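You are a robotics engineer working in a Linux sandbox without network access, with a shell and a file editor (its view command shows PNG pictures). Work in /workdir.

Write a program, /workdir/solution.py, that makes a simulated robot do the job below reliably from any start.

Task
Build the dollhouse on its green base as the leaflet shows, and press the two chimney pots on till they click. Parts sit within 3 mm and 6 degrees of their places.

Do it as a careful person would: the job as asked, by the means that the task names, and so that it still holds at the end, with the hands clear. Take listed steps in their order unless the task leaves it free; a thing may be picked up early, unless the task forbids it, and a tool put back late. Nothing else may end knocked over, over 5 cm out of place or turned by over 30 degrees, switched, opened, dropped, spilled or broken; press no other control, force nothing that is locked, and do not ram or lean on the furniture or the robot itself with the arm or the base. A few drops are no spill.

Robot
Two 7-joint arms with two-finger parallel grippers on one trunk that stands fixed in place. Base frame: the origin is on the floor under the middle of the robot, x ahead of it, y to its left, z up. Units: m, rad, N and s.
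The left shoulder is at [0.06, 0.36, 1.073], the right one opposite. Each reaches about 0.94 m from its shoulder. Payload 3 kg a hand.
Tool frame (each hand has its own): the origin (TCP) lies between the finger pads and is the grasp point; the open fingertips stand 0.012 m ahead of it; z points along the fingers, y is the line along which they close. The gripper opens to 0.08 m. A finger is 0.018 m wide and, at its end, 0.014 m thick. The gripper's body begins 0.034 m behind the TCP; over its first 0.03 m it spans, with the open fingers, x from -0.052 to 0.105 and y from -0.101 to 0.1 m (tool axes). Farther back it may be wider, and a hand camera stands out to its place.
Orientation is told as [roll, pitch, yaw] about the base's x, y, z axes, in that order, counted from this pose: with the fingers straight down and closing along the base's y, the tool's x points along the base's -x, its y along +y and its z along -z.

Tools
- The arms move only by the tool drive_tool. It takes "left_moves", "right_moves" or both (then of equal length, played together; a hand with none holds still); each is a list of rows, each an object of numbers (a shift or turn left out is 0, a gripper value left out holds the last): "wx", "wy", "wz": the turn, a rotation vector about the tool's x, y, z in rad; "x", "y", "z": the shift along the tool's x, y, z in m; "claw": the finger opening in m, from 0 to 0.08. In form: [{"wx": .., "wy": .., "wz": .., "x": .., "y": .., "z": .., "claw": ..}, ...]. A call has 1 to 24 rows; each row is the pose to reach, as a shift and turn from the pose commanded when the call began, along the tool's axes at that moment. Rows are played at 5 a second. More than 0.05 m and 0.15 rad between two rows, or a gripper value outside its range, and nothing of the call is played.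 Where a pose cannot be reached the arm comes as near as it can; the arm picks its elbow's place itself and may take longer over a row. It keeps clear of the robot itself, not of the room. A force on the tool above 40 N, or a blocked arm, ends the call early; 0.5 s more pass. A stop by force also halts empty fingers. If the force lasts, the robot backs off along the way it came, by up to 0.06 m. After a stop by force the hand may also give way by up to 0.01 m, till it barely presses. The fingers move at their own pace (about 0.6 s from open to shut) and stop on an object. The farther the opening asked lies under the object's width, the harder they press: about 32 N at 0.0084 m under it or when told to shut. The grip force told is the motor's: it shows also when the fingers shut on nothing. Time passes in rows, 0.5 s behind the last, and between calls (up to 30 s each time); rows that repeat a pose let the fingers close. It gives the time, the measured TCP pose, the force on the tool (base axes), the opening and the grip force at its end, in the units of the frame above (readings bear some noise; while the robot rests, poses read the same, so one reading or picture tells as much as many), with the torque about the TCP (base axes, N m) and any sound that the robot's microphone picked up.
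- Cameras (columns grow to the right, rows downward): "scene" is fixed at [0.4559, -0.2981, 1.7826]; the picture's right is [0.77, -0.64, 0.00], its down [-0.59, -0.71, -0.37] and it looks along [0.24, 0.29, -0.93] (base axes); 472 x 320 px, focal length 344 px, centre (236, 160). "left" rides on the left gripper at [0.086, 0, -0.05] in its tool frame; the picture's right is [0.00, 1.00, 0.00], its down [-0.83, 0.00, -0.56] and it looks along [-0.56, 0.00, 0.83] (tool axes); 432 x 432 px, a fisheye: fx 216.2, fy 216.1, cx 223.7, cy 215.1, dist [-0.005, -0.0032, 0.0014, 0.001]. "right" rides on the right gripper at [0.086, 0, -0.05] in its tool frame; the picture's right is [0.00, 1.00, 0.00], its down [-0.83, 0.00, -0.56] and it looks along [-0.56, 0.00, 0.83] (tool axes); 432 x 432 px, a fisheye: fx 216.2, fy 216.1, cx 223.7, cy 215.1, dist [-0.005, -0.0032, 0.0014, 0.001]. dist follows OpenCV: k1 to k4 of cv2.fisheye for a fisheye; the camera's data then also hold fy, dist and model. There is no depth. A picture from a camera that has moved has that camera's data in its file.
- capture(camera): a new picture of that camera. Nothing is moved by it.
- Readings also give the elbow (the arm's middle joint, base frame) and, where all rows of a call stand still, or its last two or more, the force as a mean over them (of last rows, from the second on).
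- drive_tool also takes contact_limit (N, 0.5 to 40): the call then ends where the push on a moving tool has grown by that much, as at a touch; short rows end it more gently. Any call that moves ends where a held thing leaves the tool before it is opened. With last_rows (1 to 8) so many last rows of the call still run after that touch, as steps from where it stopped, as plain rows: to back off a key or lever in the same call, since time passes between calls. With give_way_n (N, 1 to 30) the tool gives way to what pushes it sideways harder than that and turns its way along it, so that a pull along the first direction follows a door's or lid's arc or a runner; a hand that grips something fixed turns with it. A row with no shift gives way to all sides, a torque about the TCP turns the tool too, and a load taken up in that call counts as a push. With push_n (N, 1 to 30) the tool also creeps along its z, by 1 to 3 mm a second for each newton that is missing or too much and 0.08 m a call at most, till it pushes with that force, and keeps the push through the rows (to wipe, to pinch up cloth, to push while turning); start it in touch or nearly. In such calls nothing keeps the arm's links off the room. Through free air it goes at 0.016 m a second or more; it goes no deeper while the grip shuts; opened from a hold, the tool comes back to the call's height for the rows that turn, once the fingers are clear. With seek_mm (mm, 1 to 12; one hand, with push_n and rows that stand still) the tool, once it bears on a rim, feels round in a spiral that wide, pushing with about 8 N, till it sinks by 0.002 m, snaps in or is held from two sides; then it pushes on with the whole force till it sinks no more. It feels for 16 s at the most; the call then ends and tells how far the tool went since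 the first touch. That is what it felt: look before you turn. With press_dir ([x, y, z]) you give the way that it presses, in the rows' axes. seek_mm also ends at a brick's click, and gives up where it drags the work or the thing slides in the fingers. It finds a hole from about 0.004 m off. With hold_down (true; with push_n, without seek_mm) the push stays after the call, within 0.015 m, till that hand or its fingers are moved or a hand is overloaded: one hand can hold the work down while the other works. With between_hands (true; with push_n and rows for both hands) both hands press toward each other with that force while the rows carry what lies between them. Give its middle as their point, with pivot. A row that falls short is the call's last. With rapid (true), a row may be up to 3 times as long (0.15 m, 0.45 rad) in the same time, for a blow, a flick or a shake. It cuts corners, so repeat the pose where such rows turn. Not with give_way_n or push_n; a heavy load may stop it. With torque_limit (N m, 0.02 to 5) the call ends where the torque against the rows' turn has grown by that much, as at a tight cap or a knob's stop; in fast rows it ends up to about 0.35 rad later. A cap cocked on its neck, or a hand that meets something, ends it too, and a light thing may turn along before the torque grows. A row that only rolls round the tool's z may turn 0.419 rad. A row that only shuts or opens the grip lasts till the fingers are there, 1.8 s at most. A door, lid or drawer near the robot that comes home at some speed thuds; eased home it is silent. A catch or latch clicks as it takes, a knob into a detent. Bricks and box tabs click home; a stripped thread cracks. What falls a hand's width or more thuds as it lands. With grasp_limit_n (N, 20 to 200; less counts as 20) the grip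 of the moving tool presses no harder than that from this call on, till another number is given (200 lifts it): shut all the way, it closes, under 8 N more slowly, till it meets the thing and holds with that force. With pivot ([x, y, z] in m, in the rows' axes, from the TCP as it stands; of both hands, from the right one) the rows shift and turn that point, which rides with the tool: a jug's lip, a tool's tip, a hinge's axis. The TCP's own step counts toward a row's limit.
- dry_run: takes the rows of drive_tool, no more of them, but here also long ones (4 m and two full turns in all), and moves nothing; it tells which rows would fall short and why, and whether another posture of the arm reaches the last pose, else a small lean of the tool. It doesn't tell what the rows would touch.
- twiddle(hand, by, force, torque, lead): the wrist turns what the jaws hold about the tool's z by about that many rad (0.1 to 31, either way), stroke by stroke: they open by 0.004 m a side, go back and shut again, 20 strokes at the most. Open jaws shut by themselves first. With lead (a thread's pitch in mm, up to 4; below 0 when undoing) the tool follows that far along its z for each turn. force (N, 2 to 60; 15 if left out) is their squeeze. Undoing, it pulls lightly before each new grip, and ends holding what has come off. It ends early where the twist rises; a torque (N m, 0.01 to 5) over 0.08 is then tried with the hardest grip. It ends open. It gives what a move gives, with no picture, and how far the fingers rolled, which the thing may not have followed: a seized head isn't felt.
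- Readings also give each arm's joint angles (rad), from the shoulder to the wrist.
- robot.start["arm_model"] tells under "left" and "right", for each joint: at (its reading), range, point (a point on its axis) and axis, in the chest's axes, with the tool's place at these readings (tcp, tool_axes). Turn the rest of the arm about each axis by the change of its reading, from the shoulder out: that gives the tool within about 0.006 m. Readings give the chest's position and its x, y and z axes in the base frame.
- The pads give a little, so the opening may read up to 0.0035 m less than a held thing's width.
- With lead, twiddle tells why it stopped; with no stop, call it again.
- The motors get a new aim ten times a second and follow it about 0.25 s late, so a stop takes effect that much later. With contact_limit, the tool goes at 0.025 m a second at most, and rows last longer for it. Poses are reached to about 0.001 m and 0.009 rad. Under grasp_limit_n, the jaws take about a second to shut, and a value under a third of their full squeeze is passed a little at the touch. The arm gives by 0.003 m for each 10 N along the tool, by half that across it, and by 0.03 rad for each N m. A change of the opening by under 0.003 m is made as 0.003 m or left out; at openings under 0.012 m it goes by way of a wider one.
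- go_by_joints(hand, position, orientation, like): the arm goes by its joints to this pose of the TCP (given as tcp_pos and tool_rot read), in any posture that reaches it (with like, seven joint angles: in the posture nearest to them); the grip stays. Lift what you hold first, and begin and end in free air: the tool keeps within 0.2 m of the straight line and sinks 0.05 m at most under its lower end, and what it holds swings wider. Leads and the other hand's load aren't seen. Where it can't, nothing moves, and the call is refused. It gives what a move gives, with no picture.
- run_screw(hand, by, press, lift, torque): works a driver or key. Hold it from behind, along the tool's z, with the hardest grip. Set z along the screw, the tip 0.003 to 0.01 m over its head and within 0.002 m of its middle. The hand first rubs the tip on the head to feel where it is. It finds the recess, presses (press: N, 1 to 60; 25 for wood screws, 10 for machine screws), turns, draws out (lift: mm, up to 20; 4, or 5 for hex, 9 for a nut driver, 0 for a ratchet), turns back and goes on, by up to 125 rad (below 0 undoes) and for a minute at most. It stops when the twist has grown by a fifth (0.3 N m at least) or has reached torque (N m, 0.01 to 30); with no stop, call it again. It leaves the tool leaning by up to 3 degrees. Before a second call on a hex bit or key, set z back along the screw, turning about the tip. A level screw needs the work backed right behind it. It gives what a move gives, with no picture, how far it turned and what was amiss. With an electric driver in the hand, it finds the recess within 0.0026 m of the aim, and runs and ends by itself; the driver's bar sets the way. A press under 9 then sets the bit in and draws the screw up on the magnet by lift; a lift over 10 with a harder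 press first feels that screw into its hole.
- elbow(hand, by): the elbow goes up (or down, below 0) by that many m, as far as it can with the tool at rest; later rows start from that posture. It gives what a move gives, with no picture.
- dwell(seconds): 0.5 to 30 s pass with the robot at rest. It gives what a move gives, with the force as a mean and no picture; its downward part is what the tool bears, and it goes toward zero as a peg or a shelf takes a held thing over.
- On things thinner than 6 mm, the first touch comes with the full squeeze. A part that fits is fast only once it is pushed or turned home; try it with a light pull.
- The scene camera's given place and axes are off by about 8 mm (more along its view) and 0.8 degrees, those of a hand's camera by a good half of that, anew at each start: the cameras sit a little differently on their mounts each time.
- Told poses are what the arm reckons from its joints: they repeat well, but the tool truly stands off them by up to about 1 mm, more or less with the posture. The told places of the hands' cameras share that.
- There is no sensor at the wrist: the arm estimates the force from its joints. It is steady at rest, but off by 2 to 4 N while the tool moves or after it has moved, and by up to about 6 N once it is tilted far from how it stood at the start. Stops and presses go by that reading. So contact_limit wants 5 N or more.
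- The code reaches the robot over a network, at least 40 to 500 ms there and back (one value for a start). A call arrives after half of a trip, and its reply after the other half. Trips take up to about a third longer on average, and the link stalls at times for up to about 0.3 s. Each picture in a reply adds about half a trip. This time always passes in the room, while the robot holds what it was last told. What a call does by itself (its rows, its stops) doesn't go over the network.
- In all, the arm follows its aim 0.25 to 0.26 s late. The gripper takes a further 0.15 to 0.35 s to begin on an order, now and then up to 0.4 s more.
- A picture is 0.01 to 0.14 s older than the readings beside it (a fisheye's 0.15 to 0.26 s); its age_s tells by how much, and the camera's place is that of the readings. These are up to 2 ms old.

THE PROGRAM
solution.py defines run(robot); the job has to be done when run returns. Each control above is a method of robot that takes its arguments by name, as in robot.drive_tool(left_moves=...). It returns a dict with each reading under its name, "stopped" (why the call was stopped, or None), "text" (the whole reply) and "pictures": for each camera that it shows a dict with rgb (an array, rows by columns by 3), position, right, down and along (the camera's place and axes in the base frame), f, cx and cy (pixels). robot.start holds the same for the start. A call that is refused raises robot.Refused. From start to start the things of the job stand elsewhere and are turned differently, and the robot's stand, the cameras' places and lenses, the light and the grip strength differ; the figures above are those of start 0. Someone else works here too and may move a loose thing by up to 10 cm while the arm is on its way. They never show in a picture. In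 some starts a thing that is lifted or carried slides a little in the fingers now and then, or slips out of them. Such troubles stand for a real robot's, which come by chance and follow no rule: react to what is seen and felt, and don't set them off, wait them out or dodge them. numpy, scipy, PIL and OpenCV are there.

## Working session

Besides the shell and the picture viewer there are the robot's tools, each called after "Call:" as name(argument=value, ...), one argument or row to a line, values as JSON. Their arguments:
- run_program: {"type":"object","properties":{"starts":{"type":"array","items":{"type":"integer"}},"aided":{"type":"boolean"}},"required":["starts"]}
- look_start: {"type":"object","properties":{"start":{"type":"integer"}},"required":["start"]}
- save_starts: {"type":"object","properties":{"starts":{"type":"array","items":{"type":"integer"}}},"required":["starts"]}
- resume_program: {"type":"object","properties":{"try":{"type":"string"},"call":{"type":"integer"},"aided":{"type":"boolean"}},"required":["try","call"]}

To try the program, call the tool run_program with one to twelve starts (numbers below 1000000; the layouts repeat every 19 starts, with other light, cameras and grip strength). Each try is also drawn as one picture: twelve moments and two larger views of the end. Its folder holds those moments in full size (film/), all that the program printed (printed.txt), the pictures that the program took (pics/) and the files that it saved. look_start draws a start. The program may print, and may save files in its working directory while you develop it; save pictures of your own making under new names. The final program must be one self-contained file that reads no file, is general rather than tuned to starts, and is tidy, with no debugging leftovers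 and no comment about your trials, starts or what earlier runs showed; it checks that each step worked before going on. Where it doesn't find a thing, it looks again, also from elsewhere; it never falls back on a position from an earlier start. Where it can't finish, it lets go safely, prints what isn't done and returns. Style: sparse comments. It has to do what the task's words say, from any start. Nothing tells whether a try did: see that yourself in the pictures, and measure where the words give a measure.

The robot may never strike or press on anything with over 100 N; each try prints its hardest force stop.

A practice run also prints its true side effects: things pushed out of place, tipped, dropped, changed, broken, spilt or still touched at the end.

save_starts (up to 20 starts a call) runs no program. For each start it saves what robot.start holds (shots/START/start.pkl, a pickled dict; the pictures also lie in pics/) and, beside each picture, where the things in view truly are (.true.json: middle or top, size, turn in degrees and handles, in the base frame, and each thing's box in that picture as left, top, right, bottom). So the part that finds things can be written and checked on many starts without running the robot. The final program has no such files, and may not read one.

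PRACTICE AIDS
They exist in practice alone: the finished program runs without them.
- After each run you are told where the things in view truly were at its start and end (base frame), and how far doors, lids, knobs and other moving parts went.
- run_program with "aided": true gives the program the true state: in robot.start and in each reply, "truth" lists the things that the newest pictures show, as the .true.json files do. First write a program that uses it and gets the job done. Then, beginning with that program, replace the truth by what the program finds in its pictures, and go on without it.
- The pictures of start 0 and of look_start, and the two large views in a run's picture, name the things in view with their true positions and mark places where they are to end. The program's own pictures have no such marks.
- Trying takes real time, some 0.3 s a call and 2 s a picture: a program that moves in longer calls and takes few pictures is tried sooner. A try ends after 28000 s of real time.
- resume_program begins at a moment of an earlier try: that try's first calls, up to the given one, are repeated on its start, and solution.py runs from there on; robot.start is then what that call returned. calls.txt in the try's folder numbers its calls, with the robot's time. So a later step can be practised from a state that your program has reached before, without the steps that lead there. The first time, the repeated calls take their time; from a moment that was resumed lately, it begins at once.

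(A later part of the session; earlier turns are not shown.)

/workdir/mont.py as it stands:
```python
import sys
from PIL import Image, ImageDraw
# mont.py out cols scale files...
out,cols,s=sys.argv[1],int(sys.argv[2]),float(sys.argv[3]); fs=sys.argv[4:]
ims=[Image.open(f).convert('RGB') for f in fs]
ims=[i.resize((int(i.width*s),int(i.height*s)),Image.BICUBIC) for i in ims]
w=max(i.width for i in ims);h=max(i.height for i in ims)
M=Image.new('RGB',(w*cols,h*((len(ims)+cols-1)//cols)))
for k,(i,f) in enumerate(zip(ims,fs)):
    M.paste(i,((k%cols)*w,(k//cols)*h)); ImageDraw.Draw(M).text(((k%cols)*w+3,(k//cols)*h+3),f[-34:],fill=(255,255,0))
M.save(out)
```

View /workdir/v/a.png

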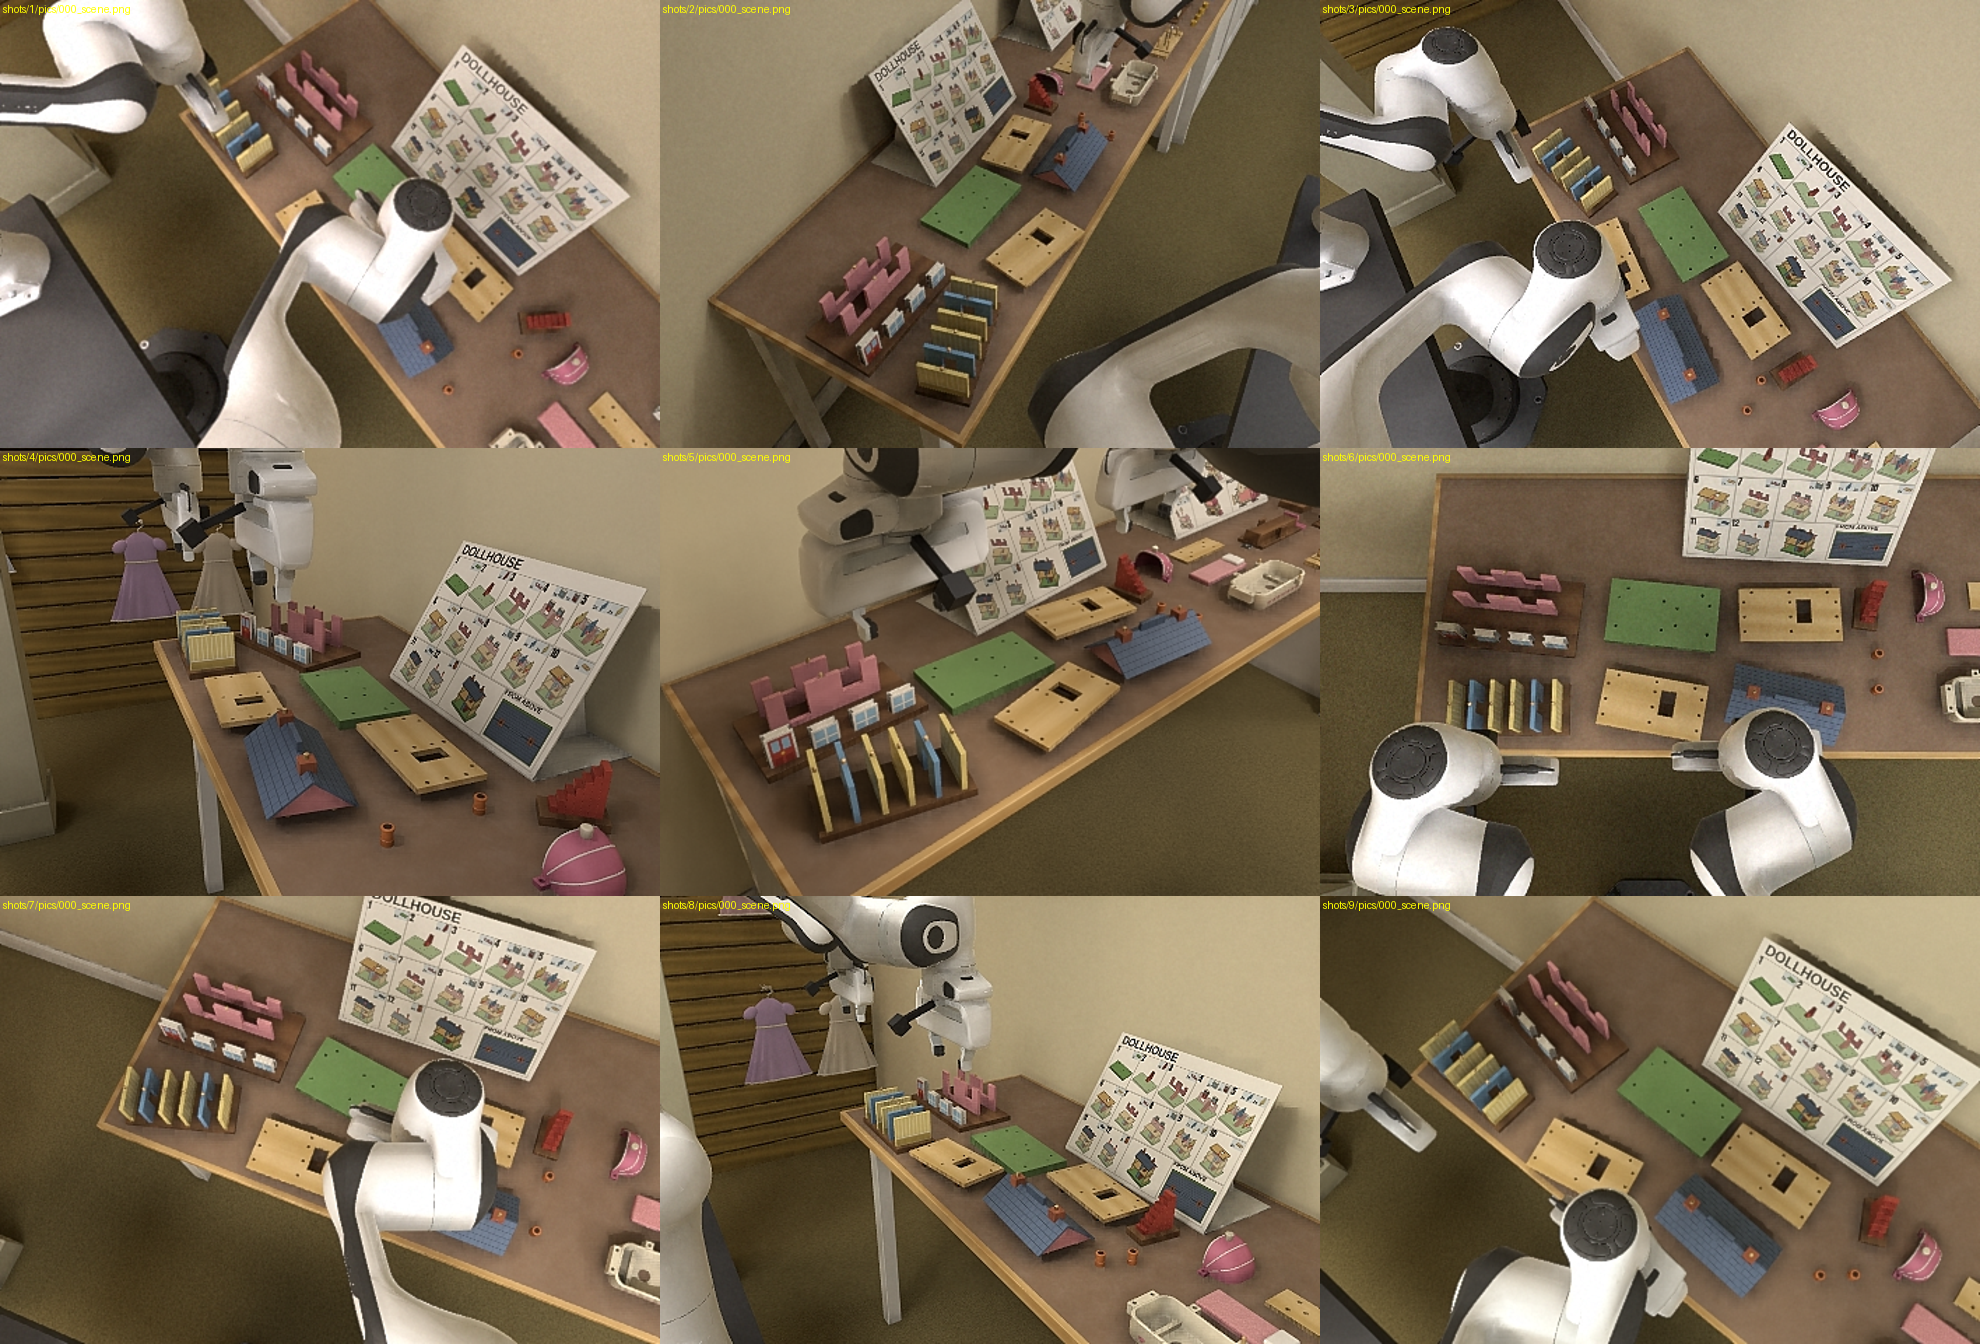

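View /workdir/v/b.png

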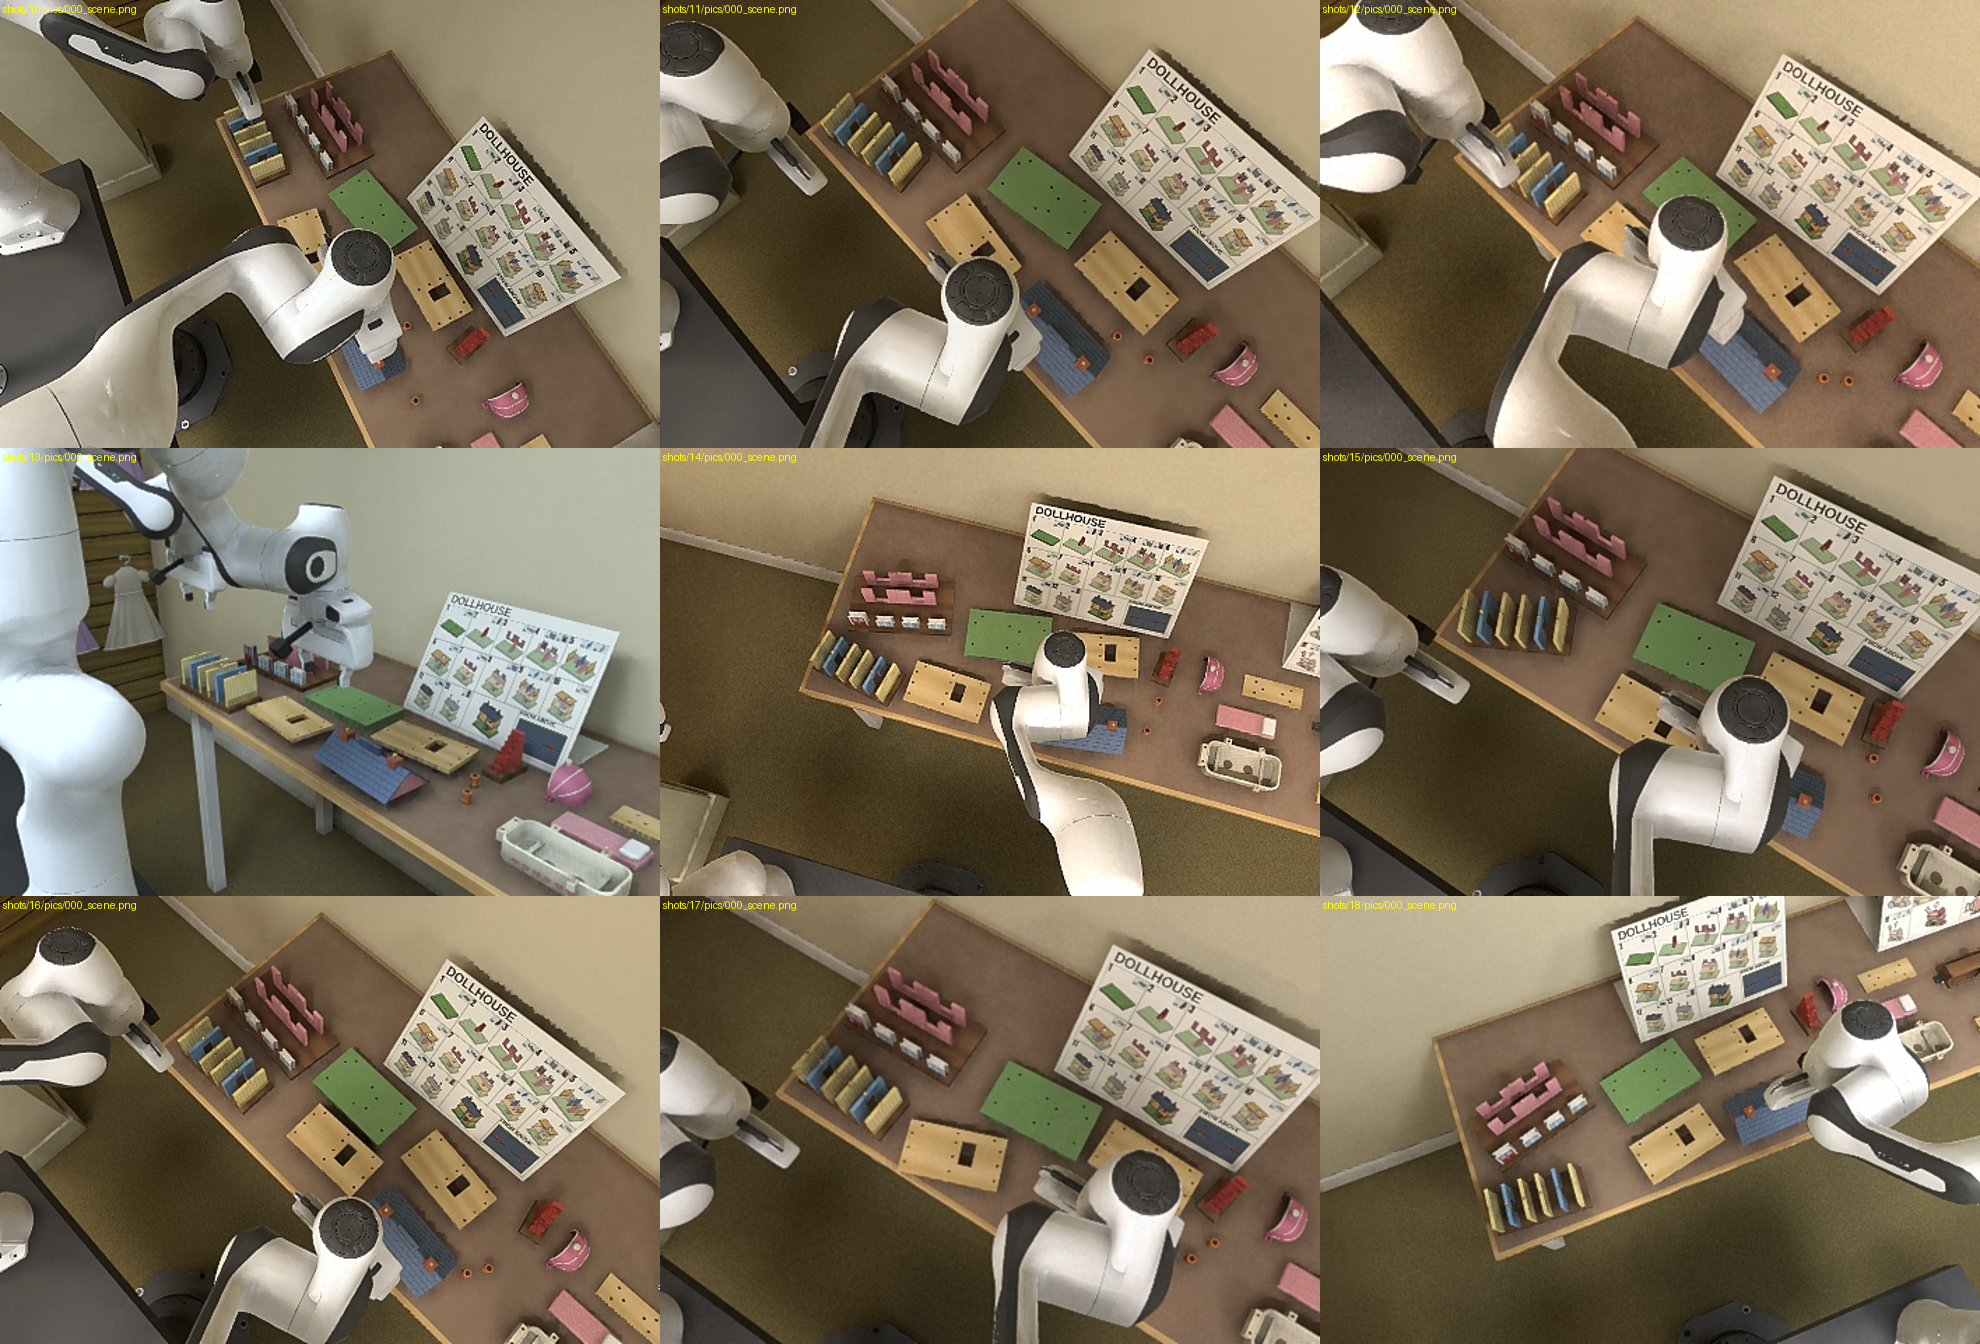

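```bash
cd /workdir; python3 - <<'E'
import json,glob,pickle,numpy as np
names=set()
for s in range(19):
    th={}
    for c in ('scene','left','right'):
        for t in json.load(open(f'shots/{s}/pics/000_{c}.true.json'))['things']:
            th[(t['name'],tuple(t['centre']))]=t; names.add(t['name'])
    o=[]
    for n in ('house base','house floor','door wall','staircase','inner wall'):
        for k in sorted(th):
            if k[0]==n: o.append('%s %.3f %.3f %4d'%(n.split()[-1][:2],*th[k]['centre'][:2],th[k]['yaw']))
    print(s,' | '.join(o), len(th), set(t['centre'][2] for t in th.values() if t['name']=='house base'))
print(names)
for s in range(19):
    st=pickle.load(open(f'shots/{s}/start.pkl','rb'))
    p=st['pictures']
    print(s,st['left_tcp_pos'],st['left_tool_rot'],st['right_tcp_pos'],st['right_tool_rot'],st['chest position'],p['left']['f'],p['left']['cx'],p['left']['cy'],p['right']['f'],p['right']['dist'],p['left']['rgb'].shape,p['scene']['rgb'].shape,p['scene']['f'],p['scene'].get('dist'))
E
```

```text
0 ba 0.821 -0.037  -92 | fl 0.660 -0.050  -95 | fl 0.817 -0.265  -90 | wa 0.845 0.292  -92 | st 0.894 -0.455  -87 | wa 0.640 0.361    4 | wa 0.648 0.247    4 16 {0.729}
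1 ba 0.813 -0.012  -87 | fl 0.625 -0.004  -96 | fl 0.830 -0.262  -87 | wa 0.825 0.273  -86 | st 0.891 -0.451 -126 | wa 0.621 0.392    3 | wa 0.627 0.278    3 16 {0.729}
2 ba 0.815 -0.023  -94 | fl 0.625 0.030 -102 | fl 0.821 -0.259  -86 | wa 0.835 0.303  -93 | st 0.849 -0.452  -90 | wa 0.631 0.365   14 | wa 0.659 0.254   14 16 {0.729}
3 ba 0.804 -0.037  -91 | fl 0.618 -0.015  -97 | fl 0.823 -0.272  -89 | wa 0.845 0.289  -90 | st 0.837 -0.437  -90 | wa 0.637 0.298   12 | wa 0.661 0.186   12 16 {0.729}
4 ba 0.840 -0.014  -93 | fl 0.646 0.021  -94 | fl 0.833 -0.258  -92 | wa 0.845 0.294  -72 | st 0.946 -0.457 -126 | wa 0.635 0.242   -3 | wa 0.640 0.355   -3 16 {0.729}
5 ba 0.809 0.001  -93 | fl 0.647 -0.026  -80 | fl 0.829 -0.264  -98 | wa 0.878 0.273  -92 | st 0.839 -0.427  -81 | wa 0.653 0.227  -16 | wa 0.684 0.337  -16 16 {0.729}
6 ba 0.828 -0.022  -96 | fl 0.645 -0.002 -100 | fl 0.826 -0.273  -90 | wa 0.839 0.283  -96 | st 0.845 -0.430  -98 | wa 0.636 0.329    1 | wa 0.637 0.215    1 16 {0.729}
7 ba 0.814 -0.003  -99 | fl 0.630 0.041  -89 | fl 0.813 -0.239  -90 | wa 0.849 0.293  -89 | st 0.855 -0.400  -89 | wa 0.634 0.370   16 | wa 0.666 0.261   16 16 {0.729}
8 ba 0.812 -0.003  -93 | fl 0.652 0.003  -81 | fl 0.830 -0.259  -95 | wa 0.839 0.310  -89 | st 0.840 -0.410  -99 | wa 0.624 0.194   -1 | wa 0.625 0.308   -1 16 {0.729}
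9 ba 0.849 -0.018  -92 | fl 0.628 0.042  -79 | fl 0.832 -0.250  -89 | wa 0.838 0.287 -101 | st 0.883 -0.455  -66 | wa 0.628 0.277   -4 | wa 0.637 0.391   -4 16 {0.729}
10 ba 0.819 -0.011  -80 | fl 0.624 -0.034  -96 | fl 0.852 -0.248  -89 | wa 0.832 0.278  -87 | st 0.857 -0.408  -77 | wa 0.620 0.252    0 | wa 0.621 0.366    0 16 {0.729}
11 ba 0.839 -0.026  -81 | fl 0.650 0.001  -96 | fl 0.830 -0.278  -91 | wa 0.820 0.289  -90 | st 0.844 -0.451  -92 | wa 0.635 0.376    9 | wa 0.654 0.264    9 16 {0.729}
12 ba 0.835 -0.024  -92 | fl 0.663 0.008  -91 | fl 0.819 -0.270 -102 | wa 0.819 0.284  -88 | st 0.860 -0.435 -101 | wa 0.632 0.341    4 | wa 0.640 0.228    4 16 {0.729}
13 ba 0.820 -0.013  -89 | fl 0.648 0.016  -95 | fl 0.779 -0.273  -85 | wa 0.862 0.289  -86 | st 0.847 -0.428  -94 | wa 0.618 0.330    4 | wa 0.625 0.217    4 16 {0.729}
14 ba 0.835 -0.022  -81 | fl 0.644 0.089  -93 | fl 0.846 -0.264  -80 | wa 0.852 0.280  -78 | st 0.860 -0.437  -98 | wa 0.629 0.273  -11 | wa 0.652 0.384  -11 16 {0.729}
15 ba 0.806 -0.026  -83 | fl 0.634 -0.029  -88 | fl 0.834 -0.270  -87 | wa 0.862 0.302  -92 | st 0.865 -0.420  -82 | wa 0.639 0.365   25 | wa 0.687 0.262   25 16 {0.729}
16 ba 0.828 0.007  -92 | fl 0.683 -0.036  -90 | fl 0.811 -0.262  -98 | wa 0.835 0.292  -96 | st 0.880 -0.465  -80 | wa 0.647 0.235    0 | wa 0.648 0.349    0 16 {0.729}
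17 ba 0.813 -0.033  -86 | fl 0.633 0.066  -70 | fl 0.814 -0.270  -93 | wa 0.840 0.301  -90 | st 0.842 -0.424 -103 | wa 0.634 0.266   -4 | wa 0.642 0.380   -4 16 {0.729}
18 ba 0.822 -0.020  -77 | fl 0.645 -0.018  -79 | fl 0.835 -0.265  -84 | wa 0.855 0.285  -74 | st 0.835 -0.459  -82 | wa 0.634 0.273   -4 | wa 0.641 0.386   -4 16 {0.729}
{'house floor', 'door wall', 'toy window', 'staircase', 'inner wall', 'house base', 'side wall', 'window wall', 'toy door'}
0 [0.5648, 0.2277, 0.9854] [0.0, -0.002, -0.002] [0.5055, -0.1843, 1.0415] [0.0, 0.0, 0.0] [0.0001, 0.0002, 1.0729] 216.2 223.7 215.1 216.2 [-0.005  -0.0032  0.0014  0.001 ] (432, 432, 3) (320, 472, 3) 343.9 None
1 [0.5639, 0.2619, 1.0546] [0.0, 0.0, 0.0] [0.6669, -0.16, 0.9999] [0.0, 0.0, 0.002] [-0.0001, -0.0001, 1.073] 216.2 223.7 215.1 216.2 [-0.005  -0.0032  0.0014  0.001 ] (432, 432, 3) (320, 472, 3) 347.9 None
2 [0.3437, 0.6697, 0.9965] [0.0, 0.0, 0.0] [0.6477, -0.2619, 1.0108] [0.0, 0.0, 0.0] [0.0002, -0.0001, 1.073] 216.2 223.7 215.1 216.2 [-0.005  -0.0032  0.0014  0.001 ] (432, 432, 3) (320, 472, 3) 420.9 None
3 [0.5367, 0.2036, 1.0089] [0.0, 0.0, 0.0] [0.5448, -0.1608, 1.0431] [0.0, -0.002, -0.004] [0.0001, -0.0, 1.073] 216.2 223.7 215.1 216.2 [-0.005  -0.0032  0.0014  0.001 ] (432, 432, 3) (320, 472, 3) 316.2 None
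4 [0.6009, 0.2558, 0.9648] [0.002, 0.0, -0.002] [0.6279, -0.2163, 1.0001] [0.0, 0.0, 0.0] [-0.0001, 0.0001, 1.0729] 216.2 223.7 215.1 216.2 [-0.005  -0.0032  0.0014  0.001 ] (432, 432, 3) (320, 472, 3) 426.9 None
5 [0.6039, 0.2666, 1.0453] [0.0, 0.0, 0.002] [0.648, -0.182, 1.0237] [0.0, 0.0, 0.0] [0.0001, -0.0001, 1.0731] 216.2 223.7 215.1 216.2 [-0.005  -0.0032  0.0014  0.001 ] (432, 432, 3) (320, 472, 3) 439.6 None
6 [0.5082, 0.2226, 1.0123] [0.0, 0.0, 0.0] [0.5304, -0.132, 0.974] [0.0, 0.0, -0.002] [0.0, 0.0, 1.073] 216.2 223.7 215.1 216.2 [-0.005  -0.0032  0.0014  0.001 ] (432, 432, 3) (320, 472, 3) 409.6 None
7 [0.3405, 0.6726, 0.9712] [0.0, 0.0, 0.0] [0.6289, -0.1476, 1.0404] [0.0, 0.0, 0.0] [0.0001, -0.0001, 1.0731] 216.2 223.7 215.1 216.2 [-0.005  -0.0032  0.0014  0.001 ] (432, 432, 3) (320, 472, 3) 439.6 None
8 [0.5702, 0.3508, 1.0135] [0.0, 0.0, -0.002] [0.5557, -0.1703, 1.0455] [0.0, 0.0, 0.0] [-0.0001, 0.0001, 1.0728] 216.2 223.7 215.1 216.2 [-0.005  -0.0032  0.0014  0.001 ] (432, 432, 3) (320, 472, 3) 439.6 None
9 [0.474, 0.2216, 1.0538] [-0.002, 0.0, 0.0] [0.5195, -0.157, 0.9967] [0.0, 0.0, 0.0] [-0.0001, -0.0, 1.0732] 216.2 223.7 215.1 216.2 [-0.005  -0.0032  0.0014  0.001 ] (432, 432, 3) (320, 472, 3) 407.2 None
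10 [0.622, 0.2982, 0.9635] [0.0, -0.002, 0.002] [0.6174, -0.2568, 1.0282] [0.0, 0.0, 0.0] [0.0001, -0.0, 1.073] 216.2 223.7 215.1 216.2 [-0.005  -0.0032  0.0014  0.001 ] (432, 432, 3) (320, 472, 3) 302.0 None
11 [0.4977, 0.253, 1.0529] [0.0, 0.0, 0.0] [0.554, -0.1318, 1.0025] [0.0, 0.0, 0.0] [0.0001, -0.0, 1.0729] 216.2 223.7 215.1 216.2 [-0.005  -0.0032  0.0014  0.001 ] (432, 432, 3) (320, 472, 3) 356.3 None
12 [0.5282, 0.199, 1.0573] [0.0, -0.002, 0.0] [0.5951, -0.1596, 0.9731] [0.0, 0.0, 0.0] [0.0001, -0.0001, 1.0732] 216.2 223.7 215.1 216.2 [-0.005  -0.0032  0.0014  0.001 ] (432, 432, 3) (320, 472, 3) 369.1 None
13 [0.5541, 0.2159, 0.9956] [0.0, 0.0, 0.0] [0.5421, -0.243, 0.959] [0.002, 0.002, -0.002] [-0.0002, 0.0001, 1.0729] 216.2 223.7 215.1 216.2 [-0.005  -0.0032  0.0014  0.001 ] (432, 432, 3) (320, 472, 3) 439.6 None
14 [0.3401, 0.6722, 0.9755] [0.002, 0.0, -0.002] [0.6338, -0.1567, 1.016] [0.0, 0.0, 0.003] [-0.0001, 0.0, 1.073] 216.2 223.7 215.1 216.2 [-0.005  -0.0032  0.0014  0.001 ] (432, 432, 3) (320, 472, 3) 439.6 None
15 [0.4845, 0.2834, 1.0332] [-0.002, 0.0, 0.0] [0.6171, -0.1587, 1.0122] [0.0, 0.0, 0.0] [0.0001, 0.0001, 1.073] 216.2 223.7 215.1 216.2 [-0.005  -0.0032  0.0014  0.001 ] (432, 432, 3) (320, 472, 3) 393.5 None
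16 [0.5267, 0.328, 0.9762] [0.0, 0.0, -0.002] [0.5239, -0.2047, 0.9612] [0.0, 0.0, -0.002] [0.0001, -0.0001, 1.0728] 216.2 223.7 215.1 216.2 [-0.005  -0.0032  0.0014  0.001 ] (432, 432, 3) (320, 472, 3) 350.9 None
17 [0.451, 0.2954, 1.0016] [0.0, 0.0, 0.0] [0.615, -0.2158, 0.9873] [0.0, 0.0, 0.0] [-0.0, -0.0001, 1.0729] 216.2 223.7 215.1 216.2 [-0.005  -0.0032  0.0014  0.001 ] (432, 432, 3) (320, 472, 3) 391.1 None
18 [0.348, 0.6662, 0.981] [0.002, -0.002, 0.0] [0.5819, -0.2538, 1.0119] [0.0, 0.0, 0.0] [0.0001, 0.0001, 1.073] 216.2 223.7 215.1 216.2 [-0.005  -0.0032  0.0014  0.001 ] (432, 432, 3) (320, 472, 3) 375.3 None
```

Call:
look_start(
  start=6,
)

```text
t: 0.0
left_tcp_pos: [0.5082, 0.2226, 1.0123]
left_tool_rot: [0.0, 0.0, 0.0]
left_contact_force: [0.0, 0.0, 0.0]
left_torque: [0.0, 0.0, 0.0]
left_width: 0.08
left_gripper_force: 0.1
left_joint angles: [0.194, -0.161, 0.101, 2.416, 0.021, 0.887, 0.283]
left_elbow: [0.088, 0.346, 1.3981]
right_tcp_pos: [0.5304, -0.132, 0.974]
right_tool_rot: [0.0, 0.0, -0.002]
right_contact_force: [0.0, 0.0, 0.0]
right_torque: [0.0, 0.0, 0.0]
right_width: 0.08
right_gripper_force: 0.1
right_joint angles: [0.367, 0.052, 0.086, 2.274, -0.005, 0.815, 0.456]
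right_elbow: [0.149, -0.3179, 1.3843]
chest position: [0.0, 0.0, 1.073]
chest axes: [[1.0, 0.0, 0.0], [0.0, 1.0, 0.0], [0.0, 0.0, 1.0]]
pictures: runs/002_start6/pics/000_scene.png, runs/002_start6/pics/000_right.png, runs/002_start6/pics/000_left.png
```

View /workdir/runs/002_start6/pics/000_scene.png

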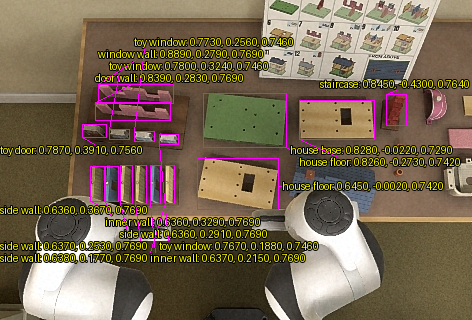

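```bash
cd /workdir; mkdir -p dev; cat > dev/core0.py <<'E'
import numpy as np, cv2, pickle
from scipy.spatial.transform import Rotation as Rot

R0 = np.diag([-1.0, 1.0, -1.0])
def tool_R(roll=0.0, pitch=0.0, yaw=0.0):
    return Rot.from_euler('xyz', [roll, pitch, yaw]).as_matrix() @ R0

class Arm:
    def __init__(s, robot, side):
        s.robot, s.side = robot, side
        s.read(robot.start)
        s.p, s.R = s.mp.copy(), s.mR.copy()
    def read(s, r):
        s.last = r
        s.mp = np.array(r[s.side + '_tcp_pos']); s.mR = tool_R(*r[s.side + '_tool_rot'])
        s.F = np.array(r[s.side + '_contact_force']); s.w = r[s.side + '_width']
    def rows(s, poses, claw=None):
        out = []
        for p, R in poses:
            d = s.R.T @ (p - s.p); w = Rot.from_matrix(s.R.T @ R).as_rotvec()
            row = dict(x=d[0], y=d[1], z=d[2], wx=w[0], wy=w[1], wz=w[2])
            if claw is not None: row['claw'] = claw
            out.append({k: float(v) for k, v in row.items()})
        return out
    def go(s, p, R=None, claw=None, step=0.04, ang=0.13, hold=0, **kw):
        p = np.array(p, float); R = s.R if R is None else R
        w = Rot.from_matrix(s.R.T @ R).as_rotvec()
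        n = int(max(1, np.ceil(np.linalg.norm(p - s.p) / step), np.ceil(np.linalg.norm(w) / ang)))
        poses = [(s.p + (p - s.p) * k / n, s.R @ Rot.from_rotvec(w * k / n).as_matrix()) for k in range(1, n + 1)]
        poses += [poses[-1]] * hold
        while poses:
            part, poses = poses[:24], poses[24:]
            r = s.robot.drive_tool(**{s.side + '_moves': s.rows(part, claw)}, **kw)
            s.read(r)
            if r['stopped']:
                print('STOP', r['stopped']); s.p, s.R = s.mp.copy(), s.mR.copy(); return r
            s.p, s.R = part[-1]
        e = np.linalg.norm(s.mp - s.p)
        if e > 0.003: print('short', s.side, e, s.p, s.mp)
        return r
    def snap(s, name=None):
        r = s.robot.capture(camera=s.side)
        pic = r['pictures'][s.side]
        if name:
            pickle.dump(dict(pic=pic, p=s.mp, R=s.mR, truth=r.get('truth')), open(name + '.pkl', 'wb'))
        return pic
E
cat dev/core0.py > solution.py; cat >> solution.py <<'E'

def run(robot):
    import os
    print(os.getcwd(), os.listdir('.'), [m for m in dir(robot) if not m.startswith('_')])
    a = Arm(robot, 'right'); b = Arm(robot, 'left')
    print(robot.start.get('truth'))
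    r = a.go([0.7, -0.2, 1.02])
    print({k: v for k, v in r.items() if k != 'pictures'}, r['pictures'].keys())
    a.snap('l0')
    r = robot.capture(camera='right')
    print({k: v for k, v in r.items() if k != 'pictures'}, r['pictures'].keys())
E
python3 - <<'E'
import numpy as np,json
c=json.load(open('/workdir/shots/0/pics/000_scene.json'))
def ray(c,u,v): return np.array(c['along'])+np.array(c['right'])*(u-c['cx'])/c['f']+np.array(c['down'])*(v-c['cy'])/c['f']
P=np.array(c['position'])
for u,v in [(865,381),(1140,661)]:
    d=ray(c,u/3,v/3); print(P+d*(0.72-P[2])/d[2])
for u,v in [(1026,168),(1383,486)]:
    d=ray(c,u/3,v/3)
    for z in (0.9,0.95,1.0): print(P+d*(z-P[2])/d[2])
for u,v in [(797,672),(897,784),(989,831),(1097,795)]:
    d=ray(c,u/3,v/3)
    for z in (0.74,0.8): print(P+d*(z-P[2])/d[2])
E
```

```text
[0.94656122 0.00745111 0.72      ]
[ 0.94308151 -0.41315001  0.72      ]
[1.16429881 0.03069096 0.9       ]
[1.12416745 0.01206468 0.95      ]
[ 1.08403609 -0.00656159  1.        ]
[ 1.15526681 -0.42854047  0.9       ]
[ 1.11564712 -0.42115091  0.95      ]
[ 1.07602742 -0.41376135  1.        ]
[ 0.6584923  -0.19589613  0.74      ]
[ 0.64683343 -0.2017778   0.8       ]
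[ 0.66055672 -0.33998992  0.74      ]
[ 0.64877904 -0.33757922  0.8       ]
[ 0.69819325 -0.42787622  0.74      ]
[ 0.68424965 -0.4204078   0.8       ]
[ 0.80243173 -0.47169916  0.74      ]
[ 0.78248937 -0.4617088   0.8       ]
```

Call:
run_program(
  starts=[0],
  aided=true,
)

```text
start 0: the program ran to its end; ended at 2 s after 3 calls; force stops 0; side effects: none; picture: runs/003_start0/film.png
truly, at the start (base frame, m): house base middle [0.821, -0.037, 0.729], turned -92.0 degrees; staircase middle [0.894, -0.455, 0.764], turned -87.0 degrees; door wall middle [0.845, 0.292, 0.769], turned -92.0 degrees; toy door middle [0.786, 0.396, 0.756], turned -92.0 degrees; toy window middle [0.784, 0.328, 0.746], turned -92.0 degrees; side wall middle [0.638, 0.399, 0.769], turned 4.0 degrees; inner wall middle [0.64, 0.361, 0.769], turned 4.0 degrees; side wall middle [0.643, 0.323, 0.769], turned 4.0 degrees; house floor middle [0.66, -0.05, 0.742], turned -95.0 degrees; window wall middle [0.895, 0.291, 0.769], turned -92.0 degrees; toy window middle [0.781, 0.261, 0.746], turned -92.0 degrees; toy window middle [0.779, 0.193, 0.746], turned -92.0 degrees; side wall middle [0.645, 0.285, 0.769], turned 4.0 degrees; inner wall middle [0.648, 0.247, 0.769], turned 4.0 degrees; side wall middle [0.65, 0.209, 0.769], turned 4.0 degrees; house floor middle [0.817, -0.265, 0.742], turned -90.0 degrees
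truly, at the end (base frame, m): house base middle [0.821, -0.037, 0.729], turned -92.0 degrees; staircase middle [0.894, -0.455, 0.764], turned -87.0 degrees; door wall middle [0.845, 0.292, 0.769], turned -92.0 degrees; toy door middle [0.786, 0.396, 0.756], turned -92.0 degrees; toy window middle [0.784, 0.328, 0.746], turned -92.0 degrees; side wall middle [0.638, 0.399, 0.769], turned 4.0 degrees; inner wall middle [0.64, 0.361, 0.769], turned 4.0 degrees; side wall middle [0.643, 0.323, 0.769], turned 4.0 degrees; house floor middle [0.66, -0.05, 0.742], turned -95.0 degrees; window wall middle [0.895, 0.291, 0.769], turned -92.0 degrees; toy window middle [0.781, 0.261, 0.746], turned -92.0 degrees; toy window middle [0.779, 0.193, 0.746], turned -92.0 degrees; side wall middle [0.645, 0.285, 0.769], turned 4.0 degrees; inner wall middle [0.648, 0.247, 0.769], turned 4.0 degrees; side wall middle [0.65, 0.209, 0.769], turned 4.0 degrees; house floor middle [0.817, -0.265, 0.742], turned -90.0 degrees
11]}, {'name': 'house floor', 'centre': [0.817, -0.265, 0.742], 'size': [0.2, 0.108, 0.009], 'yaw': -90.0, 'tilt': 0, 'foot_top_z': [0.738, 0.747]}]} dict_keys([])
{'stopped': None, 'text': 'taken', 'taken': '', 'truth': [{'name': 'house base', 'centre': [0.821, -0.037, 0.729], 'size': [0.22, 0.13, 0.018], 'yaw': -92.0, 'tilt': 0, 'foot_top_z': [0.72, 0.738]}, {'name': 'staircase', 'centre': [0.894, -0.455, 0.764], 'size': [0.026, 0.063, 0.077], 'yaw': -87.0, 'tilt': 0, 'foot_top_z': [0.726, 0.803]}, {'name': 'door wall', 'centre': [0.845, 0.292, 0.769], 'size': [0.19, 0.008, 0.085], 'yaw': -92.0, 'tilt': 0, 'foot_top_z': [0.726, 0.811]}, {'name': 'toy door', 'centre': [0.786, 0.396, 0.756], 'size': [0.044, 0.015, 0.064], 'yaw': -92.0, 'tilt': 0, 'foot_top_z': [0.724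, 0.788]}, {'name': 'toy window', 'centre': [0.784, 0.328, 0.746], 'size': [0.044, 0.015, 0.044], 'yaw': -92.0, 'tilt': 0, 'foot_top_z': [0.724, 0.768]}, {'name': 'side wall', 'centre': [0.638, 0.399, 0.769], 'size': [0.09, 0.008, 0.085], 'yaw': 4.0, 'tilt': 0, 'foot_top_z': [0.726, 0.811]}, {'name': 'inner wall', 'centre': [0.64, 0.361, 0.769], 'size': [0.09, 0.008, 0.085], 'yaw': 4.0, 'tilt': 0, 'foot_top_z': [0.726, 0.811]}, {'name': 'side wall', 'centre': [0.643, 0.323, 0.769], 'size': [0.09, 0.008, 0.085], 'yaw': 4.0, 'tilt': 0, 'foot_top_z': [0.726, 0.811]}, {'name': 'house floor', 'centre': [0.66, -0.05, 0.742], 'size': [0.2, 0.108, 0.009], 'yaw': -95.0, 'tilt': 0, 'foot_top_z': [0.738, 0.747]}, {'name': 'window wall', 'centre': [0.895, 0.291, 0.769], 'size': [0.19, 0.008, 0.085], 'yaw': -92.0, 'tilt': 0, 'foot_top_z': [0.726, 0.811]}, {'name': 'toy window', 'centre': [0.781, 0.261, 0.746], 'size': [0.044, 0.015, 0.044], 'yaw': -92.0, 'tilt': 0, 'foot_top_z': [0.724, 0.768]}, {'name': 'toy window', 'centre': [0.779, 0.193, 0.746], 'size': [0.044, 0.015, 0.044], 'yaw': -92.0, 'tilt': 0, 'foot_top_z': [0.724, 0.768]}, {'name': 'side wall', 'centre': [0.645, 0.285, 0.769], 'size': [0.09, 0.008, 0.085], 'yaw': 4.0, 'tilt': 0, 'foot_top_z': [0.726, 0.811]}, {'name': 'inner wall', 'centre': [0.648, 0.247, 0.769], 'size': [0.09, 0.008, 0.085], 'yaw': 4.0, 'tilt': 0, 'foot_top_z': [0.726, 0.811]}, {'name': 'side wall', 'centre': [0.65, 0.209, 0.769], 'size': [0.09, 0.008, 0.085], 'yaw': 4.0, 'tilt': 0, 'foot_top_z': [0.726, 0.811]}, {'name': 'house floor', 'centre': [0.817, -0.265, 0.742], 'size': [0.2, 0.108, 0.009], 'yaw': -90.0, 'tilt': 0, 'foot_top_z': [0.738, 0.747]}]} dict_keys(['right'])
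```

```bash
cd /workdir; ls -R runs/003_start0; cut -c1-900 runs/003_start0/printed.txt; cat runs/003_start0/calls.txt | cut -c1-400
```

```text
runs/003_start0:
calls.txt
film
film.png
l0.pkl
pics
printed.txt
solution.py

runs/003_start0/film:
00_0s.png
01_0s.png
02_0s.png
03_0s.png
04_0s.png
05_0s.png
06_2s.png
07_2s.png
08_2s.png
09_2s.png
10_2s.png
11_2s.png

runs/003_start0/pics:
000_left.json
000_left.png
000_right.json
000_right.png
000_scene.json
000_scene.png
002_right.json
002_right.png
003_right.json
003_right.png
/workdir/runs/003_start0 ['.link', 'solution.py', 'printed.txt', 'pics'] ['Refused', 'start']
[{'name': 'house base', 'centre': [0.821, -0.037, 0.729], 'size': [0.22, 0.13, 0.018], 'yaw': -92.0, 'tilt': 0, 'foot_top_z': [0.72, 0.738]}, {'name': 'staircase', 'centre': [0.894, -0.455, 0.764], 'size': [0.026, 0.063, 0.077], 'yaw': -87.0, 'tilt': 0, 'foot_top_z': [0.726, 0.803]}, {'name': 'door wall', 'centre': [0.845, 0.292, 0.769], 'size': [0.19, 0.008, 0.085], 'yaw': -92.0, 'tilt': 0, 'foot_top_z': [0.726, 0.811]}, {'name': 'toy door', 'centre': [0.786, 0.396, 0.756], 'size': [0.044, 0.015, 0.064], 'yaw': -92.0, 'tilt': 0, 'foot_top_z': [0.724, 0.788]}, {'name': 'toy window', 'centre': [0.784, 0.328, 0.746], 'size': [0.044, 0.015, 0.044], 'yaw': -92.0, 'tilt': 0, 'foot_top_z': [0.724, 0.768]}, {'name': 'side wall', 'centre': [0.638, 0.399, 0.769], 'size': [0.09, 0.008, 0.085], 'yaw': 4.0, 'tilt': 0, 'foot_top_z': [0.726, 0.811]}, {'name': 'inner wall', 'centre': [0.64, 0.361, 0.76
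{'stopped': None, 'text': "t: 1.7\nleft_tcp_pos: [0.5651, 0.2278, 0.9853]\nleft_tool_rot: [0.0, -0.002, -0.002]\nleft_contact_force: [-0.8, -0.4, 0.7]\nleft_torque: [0.13, -0.16, -0.02]\nleft_width: 0.0799\nleft_gripper_force: 0.1\nleft_joint angles: [0.162, 0.03, 0.094, 2.269, -0.005, 0.84, 0.258]\nleft_elbow: [0.1488, 0.338, 1.386]\nright_tcp_pos: [0.7003, -0.1998, 1.0196]\nright_tool_rot: [0.0, 0.003, 0.0]\nright_contact_force: [1.2, -0.6, -1.0]\nright_torque: [0.0, -0.01, -0.15]\nright_width: 0.0799\nright_gripper_force: 0.0\nright_joint angles: [0.208, 0.384, 0.044, 1.677, -0.017, 1.082, 0.255]\nright_elbow: [0.2501, -0.3158, 1.335]\nright joints allow a turn about the tool's z of: [1.92, -4.363]\nchest position: [0.0003, 0.0002, 1.0729]\nchest axes: [[1.0, 0.0001, -0.0002], [-0.0001, 1.0, 0.0], [0.0002, 0.0, 1.0]]", 't': 1.7, 'left_tcp_pos': [0.5651, 0.2278, 0.9853], 'left_tool_rot
{'stopped': None, 'text': 'taken', 'taken': '', 'truth': [{'name': 'house base', 'centre': [0.821, -0.037, 0.729], 'size': [0.22, 0.13, 0.018], 'yaw': -92.0, 'tilt': 0, 'foot_top_z': [0.72, 0.738]}, {'name': 'staircase', 'centre': [0.894, -0.455, 0.764], 'size': [0.026, 0.063, 0.077], 'yaw': -87.0, 'tilt': 0, 'foot_top_z': [0.726, 0.803]}, {'name': 'door wall', 'centre': [0.845, 0.292, 0.769], 'size': [0.19, 0.008, 0.085], 'yaw': -92.0, 'tilt': 0, 'foot_top_z': [0.726, 0.811]}, {'name': 'toy door', 'centre': [0.786, 0.396, 0.756], 'size': [0.044, 0.015, 0.064], 'yaw': -92.0, 'tilt': 0, 'foot_top_z': [0.724, 0.788]}, {'name': 'toy window', 'centre': [0.784, 0.328, 0.746], 'size': [0.044, 0.015, 0.044], 'yaw': -92.0, 'tilt': 0, 'foot_top_z': [0.724, 0.768]}, {'name': 'side wall', 'centre': [0.638, 0.399, 0.769], 'size': [0.09, 0.008, 0.085], 'yaw': 4.0, 'tilt': 0, 'foot_top_z': [0.726, 0.8
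1 1.7 s drive_tool
2 1.8 s capture
3 1.8 s capture
```

```bash
cd /workdir; cat dev/core0.py > solution.py; cat >> solution.py <<'E'

CAM = np.array([0.086, 0, -0.05])
def run(robot):
    a = Arm(robot, 'right'); b = Arm(robot, 'left')
    a.go([0.7, -0.2, 1.05])
    n = np.array([-0.84, 0, 0.54]); up = np.array([0.54, 0, 0.84]); o = np.array([0.945, 0, 0.72])
    R = tool_R(0, -0.6, 0)
    k = 0
    for h, ys in ((0.23, (-0.36, -0.28, -0.2, -0.12, -0.05)), (0.14, (-0.05, -0.12, -0.2, -0.28, -0.36)), (0.07, (-0.36, -0.28, -0.2, -0.12, -0.05))):
        for y in ys:
            c = o + up * h + n * 0.17 + [0, y, 0]
            p = c - R @ CAM
            a.go(p, R); print(p, a.mp)
            a.snap('l%02d' % k); k += 1
    a.go([0.7, -0.2, 1.05], tool_R())
E
```

```text
(no output)
```

Call:
run_program(
  starts=[0],
)

```text
start 0: the program ran to its end; ended at 26 s after 32 calls; force stops 0; side effects: none; picture: runs/004_start0/film.png
truly, at the start (base frame, m): house base middle [0.821, -0.037, 0.729], turned -92.0 degrees; staircase middle [0.894, -0.455, 0.764], turned -87.0 degrees; door wall middle [0.845, 0.292, 0.769], turned -92.0 degrees; toy door middle [0.786, 0.396, 0.756], turned -92.0 degrees; toy window middle [0.784, 0.328, 0.746], turned -92.0 degrees; side wall middle [0.638, 0.399, 0.769], turned 4.0 degrees; inner wall middle [0.64, 0.361, 0.769], turned 4.0 degrees; side wall middle [0.643, 0.323, 0.769], turned 4.0 degrees; house floor middle [0.66, -0.05, 0.742], turned -95.0 degrees; window wall middle [0.895, 0.291, 0.769], turned -92.0 degrees; toy window middle [0.781, 0.261, 0.746], turned -92.0 degrees; toy window middle [0.779, 0.193, 0.746], turned -92.0 degrees; side wall middle [0.645, 0.285, 0.769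], turned 4.0 degrees; inner wall middle [0.648, 0.247, 0.769], turned 4.0 degrees; side wall middle [0.65, 0.209, 0.769], turned 4.0 degrees; house floor middle [0.817, -0.265, 0.742], turned -90.0 degrees
truly, at the end (base frame, m): house base middle [0.821, -0.037, 0.729], turned -92.0 degrees; staircase middle [0.894, -0.455, 0.764], turned -87.0 degrees; door wall middle [0.845, 0.292, 0.769], turned -92.0 degrees; toy door middle [0.786, 0.396, 0.756], turned -92.0 degrees; toy window middle [0.784, 0.328, 0.746], turned -92.0 degrees; side wall middle [0.638, 0.399, 0.769], turned 4.0 degrees; inner wall middle [0.64, 0.361, 0.769], turned 4.0 degrees; side wall middle [0.643, 0.323, 0.769], turned 4.0 degrees; house floor middle [0.66, -0.05, 0.742], turned -95.0 degrees; window wall middle [0.895, 0.291, 0.769], turned -92.0 degrees; toy window middle [0.781, 0.261, 0.746], turned -92.0 degrees; toy window middle [0.779, 0.193, 0.746], turned -92.0 degrees; side wall middle [0.645, 0.285, 0.769], turned 4.0 degrees; inner wall middle [0.648, 0.247, 0.769], turned 4.0 degrees; side wall middle [0.65, 0.209, 0.769], turned 4.0 degrees; house floor middle [0.817, -0.265, 0.742], turned -90.0 degrees
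short right 0.09560002871923928 [ 1.02561099 -0.36        1.01229247] [ 0.9398 -0.3189  1.0216]
[ 1.02561099 -0.36        1.01229247] [ 0.9398 -0.3189  1.0216]
short right 0.08860427785338544 [ 1.02561099 -0.28        1.01229247] [ 0.938  -0.2892  1.0218]
[ 1.02561099 -0.28        1.01229247] [ 0.938  -0.2892  1.0218]
short right 0.1201692830916573 [ 1.02561099 -0.2         1.01229247] [ 0.9372 -0.2809  1.0212]
[ 1.02561099 -0.2         1.01229247] [ 0.9372 -0.2809  1.0212]
short right 0.16861295390764347 [ 1.02561099 -0.12        1.01229247] [ 0.9351 -0.262   1.0209]
[ 1.02561099 -0.12        1.01229247] [ 0.9351 -0.262   1.0209]
short right 0.2194635744113664 [ 1.02561099 -0.05        1.01229247] [ 0.9337 -0.2491  1.021 ]
[ 1.02561099 -0.05        1.01229247] [ 0.9337 -0.2491  1.021 ]
short right 0.22501149447548943 [ 0.97701099 -0.05        0.93669247] [ 0.8741 -0.2494  0.9534]
[ 0.97701099 -0.05        0.93669247] [ 0.8741 -0.2494  0.9534]
short right 0.22414226755480915 [ 0.97701099 -0.12        0.93669247] [ 0.8736 -0.3182  0.9529]
[ 0.97701099 -0.12        0.93669247] [ 0.8736 -0.3182  0.9529]
short right 0.22400455850059298 [ 0.97701099 -0.2         0.93669247] [ 0.8743 -0.3984  0.953 ]
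[ 0.97701099 -0.2         0.93669247] [ 0.8743 -0.3984  0.953 ]
short right 0.2234185206343876 [ 0.97701099 -0.28        0.93669247] [ 0.8745 -0.4778  0.9535]
[ 0.97701099 -0.28        0.93669247] [ 0.8745 -0.4778  0.9535]
short right 0.22496312154253642 [ 0.97701099 -0.36        0.93669247] [ 0.8744 -0.5595  0.9534]
[ 0.97701099 -0.36        0.93669247] [ 0.8744 -0.5595  0.9534]
short right 0.22869875441928794 [ 0.93921099 -0.36        0.87789247] [ 0.8283 -0.5587  0.9007]
[ 0.93921099 -0.36        0.87789247] [ 0.8283 -0.5587  0.9007]
short right 0.2294253887688233 [ 0.93921099 -0.28        0.87789247] [ 0.8287 -0.4797  0.9012]
[ 0.93921099 -0.28        0.87789247] [ 0.8287 -0.4797  0.9012]
short right 0.22945459094682327 [ 0.93921099 -0.2         0.87789247] [ 0.8283 -0.3995  0.9013]
[ 0.93921099 -0.2         0.87789247] [ 0.8283 -0.3995  0.9013]
short right 0.2289897855816713 [ 0.93921099 -0.12        0.87789247] [ 0.8285 -0.3191  0.9011]
[ 0.93921099 -0.12        0.87789247] [ 0.8285 -0.3191  0.9011]
short right 0.2293271751976795 [ 0.93921099 -0.05        0.87789247] [ 0.8283 -0.2494  0.9009]
[ 0.93921099 -0.05        0.87789247] [ 0.8283 -0.2494  0.9009]
short right 0.2236096822590649 [ 0.7  -0.2   1.05] [ 0.6179 -0.3998  1.1078]
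```

```bash
cd /workdir; ls runs/004_start0/pics | tr '\n' ' '; python3 mont.py v/a.png 4 1 runs/004_start0/pics/0{03,05,11,13,15,25,27,29}_right.png
```

```text
000_left.json 000_left.png 000_right.json 000_right.png 000_scene.json 000_scene.png 003_right.json 003_right.png 006_right.json 006_right.png 008_right.json 008_right.png 010_right.json 010_right.png 012_right.json 012_right.png 014_right.json 014_right.png 017_right.json 017_right.png 019_right.json 019_right.png 021_right.json 021_right.png 023_right.json 023_right.png 025_right.json 025_right.png 028_right.json 028_right.png 030_right.json 030_right.png 032_right.json 032_right.png 034_right.json 034_right.png Traceback (most recent call last):
  File "/workdir/mont.py", line 5, in <module>
    ims=[Image.open(f).convert('RGB') for f in fs]
         ~~~~~~~~~~^^^
    fp = builtins.open(filename, "rb")
FileNotFoundError: [Errno 2] No such file or directory: 'runs/004_start0/pics/005_right.png'
```

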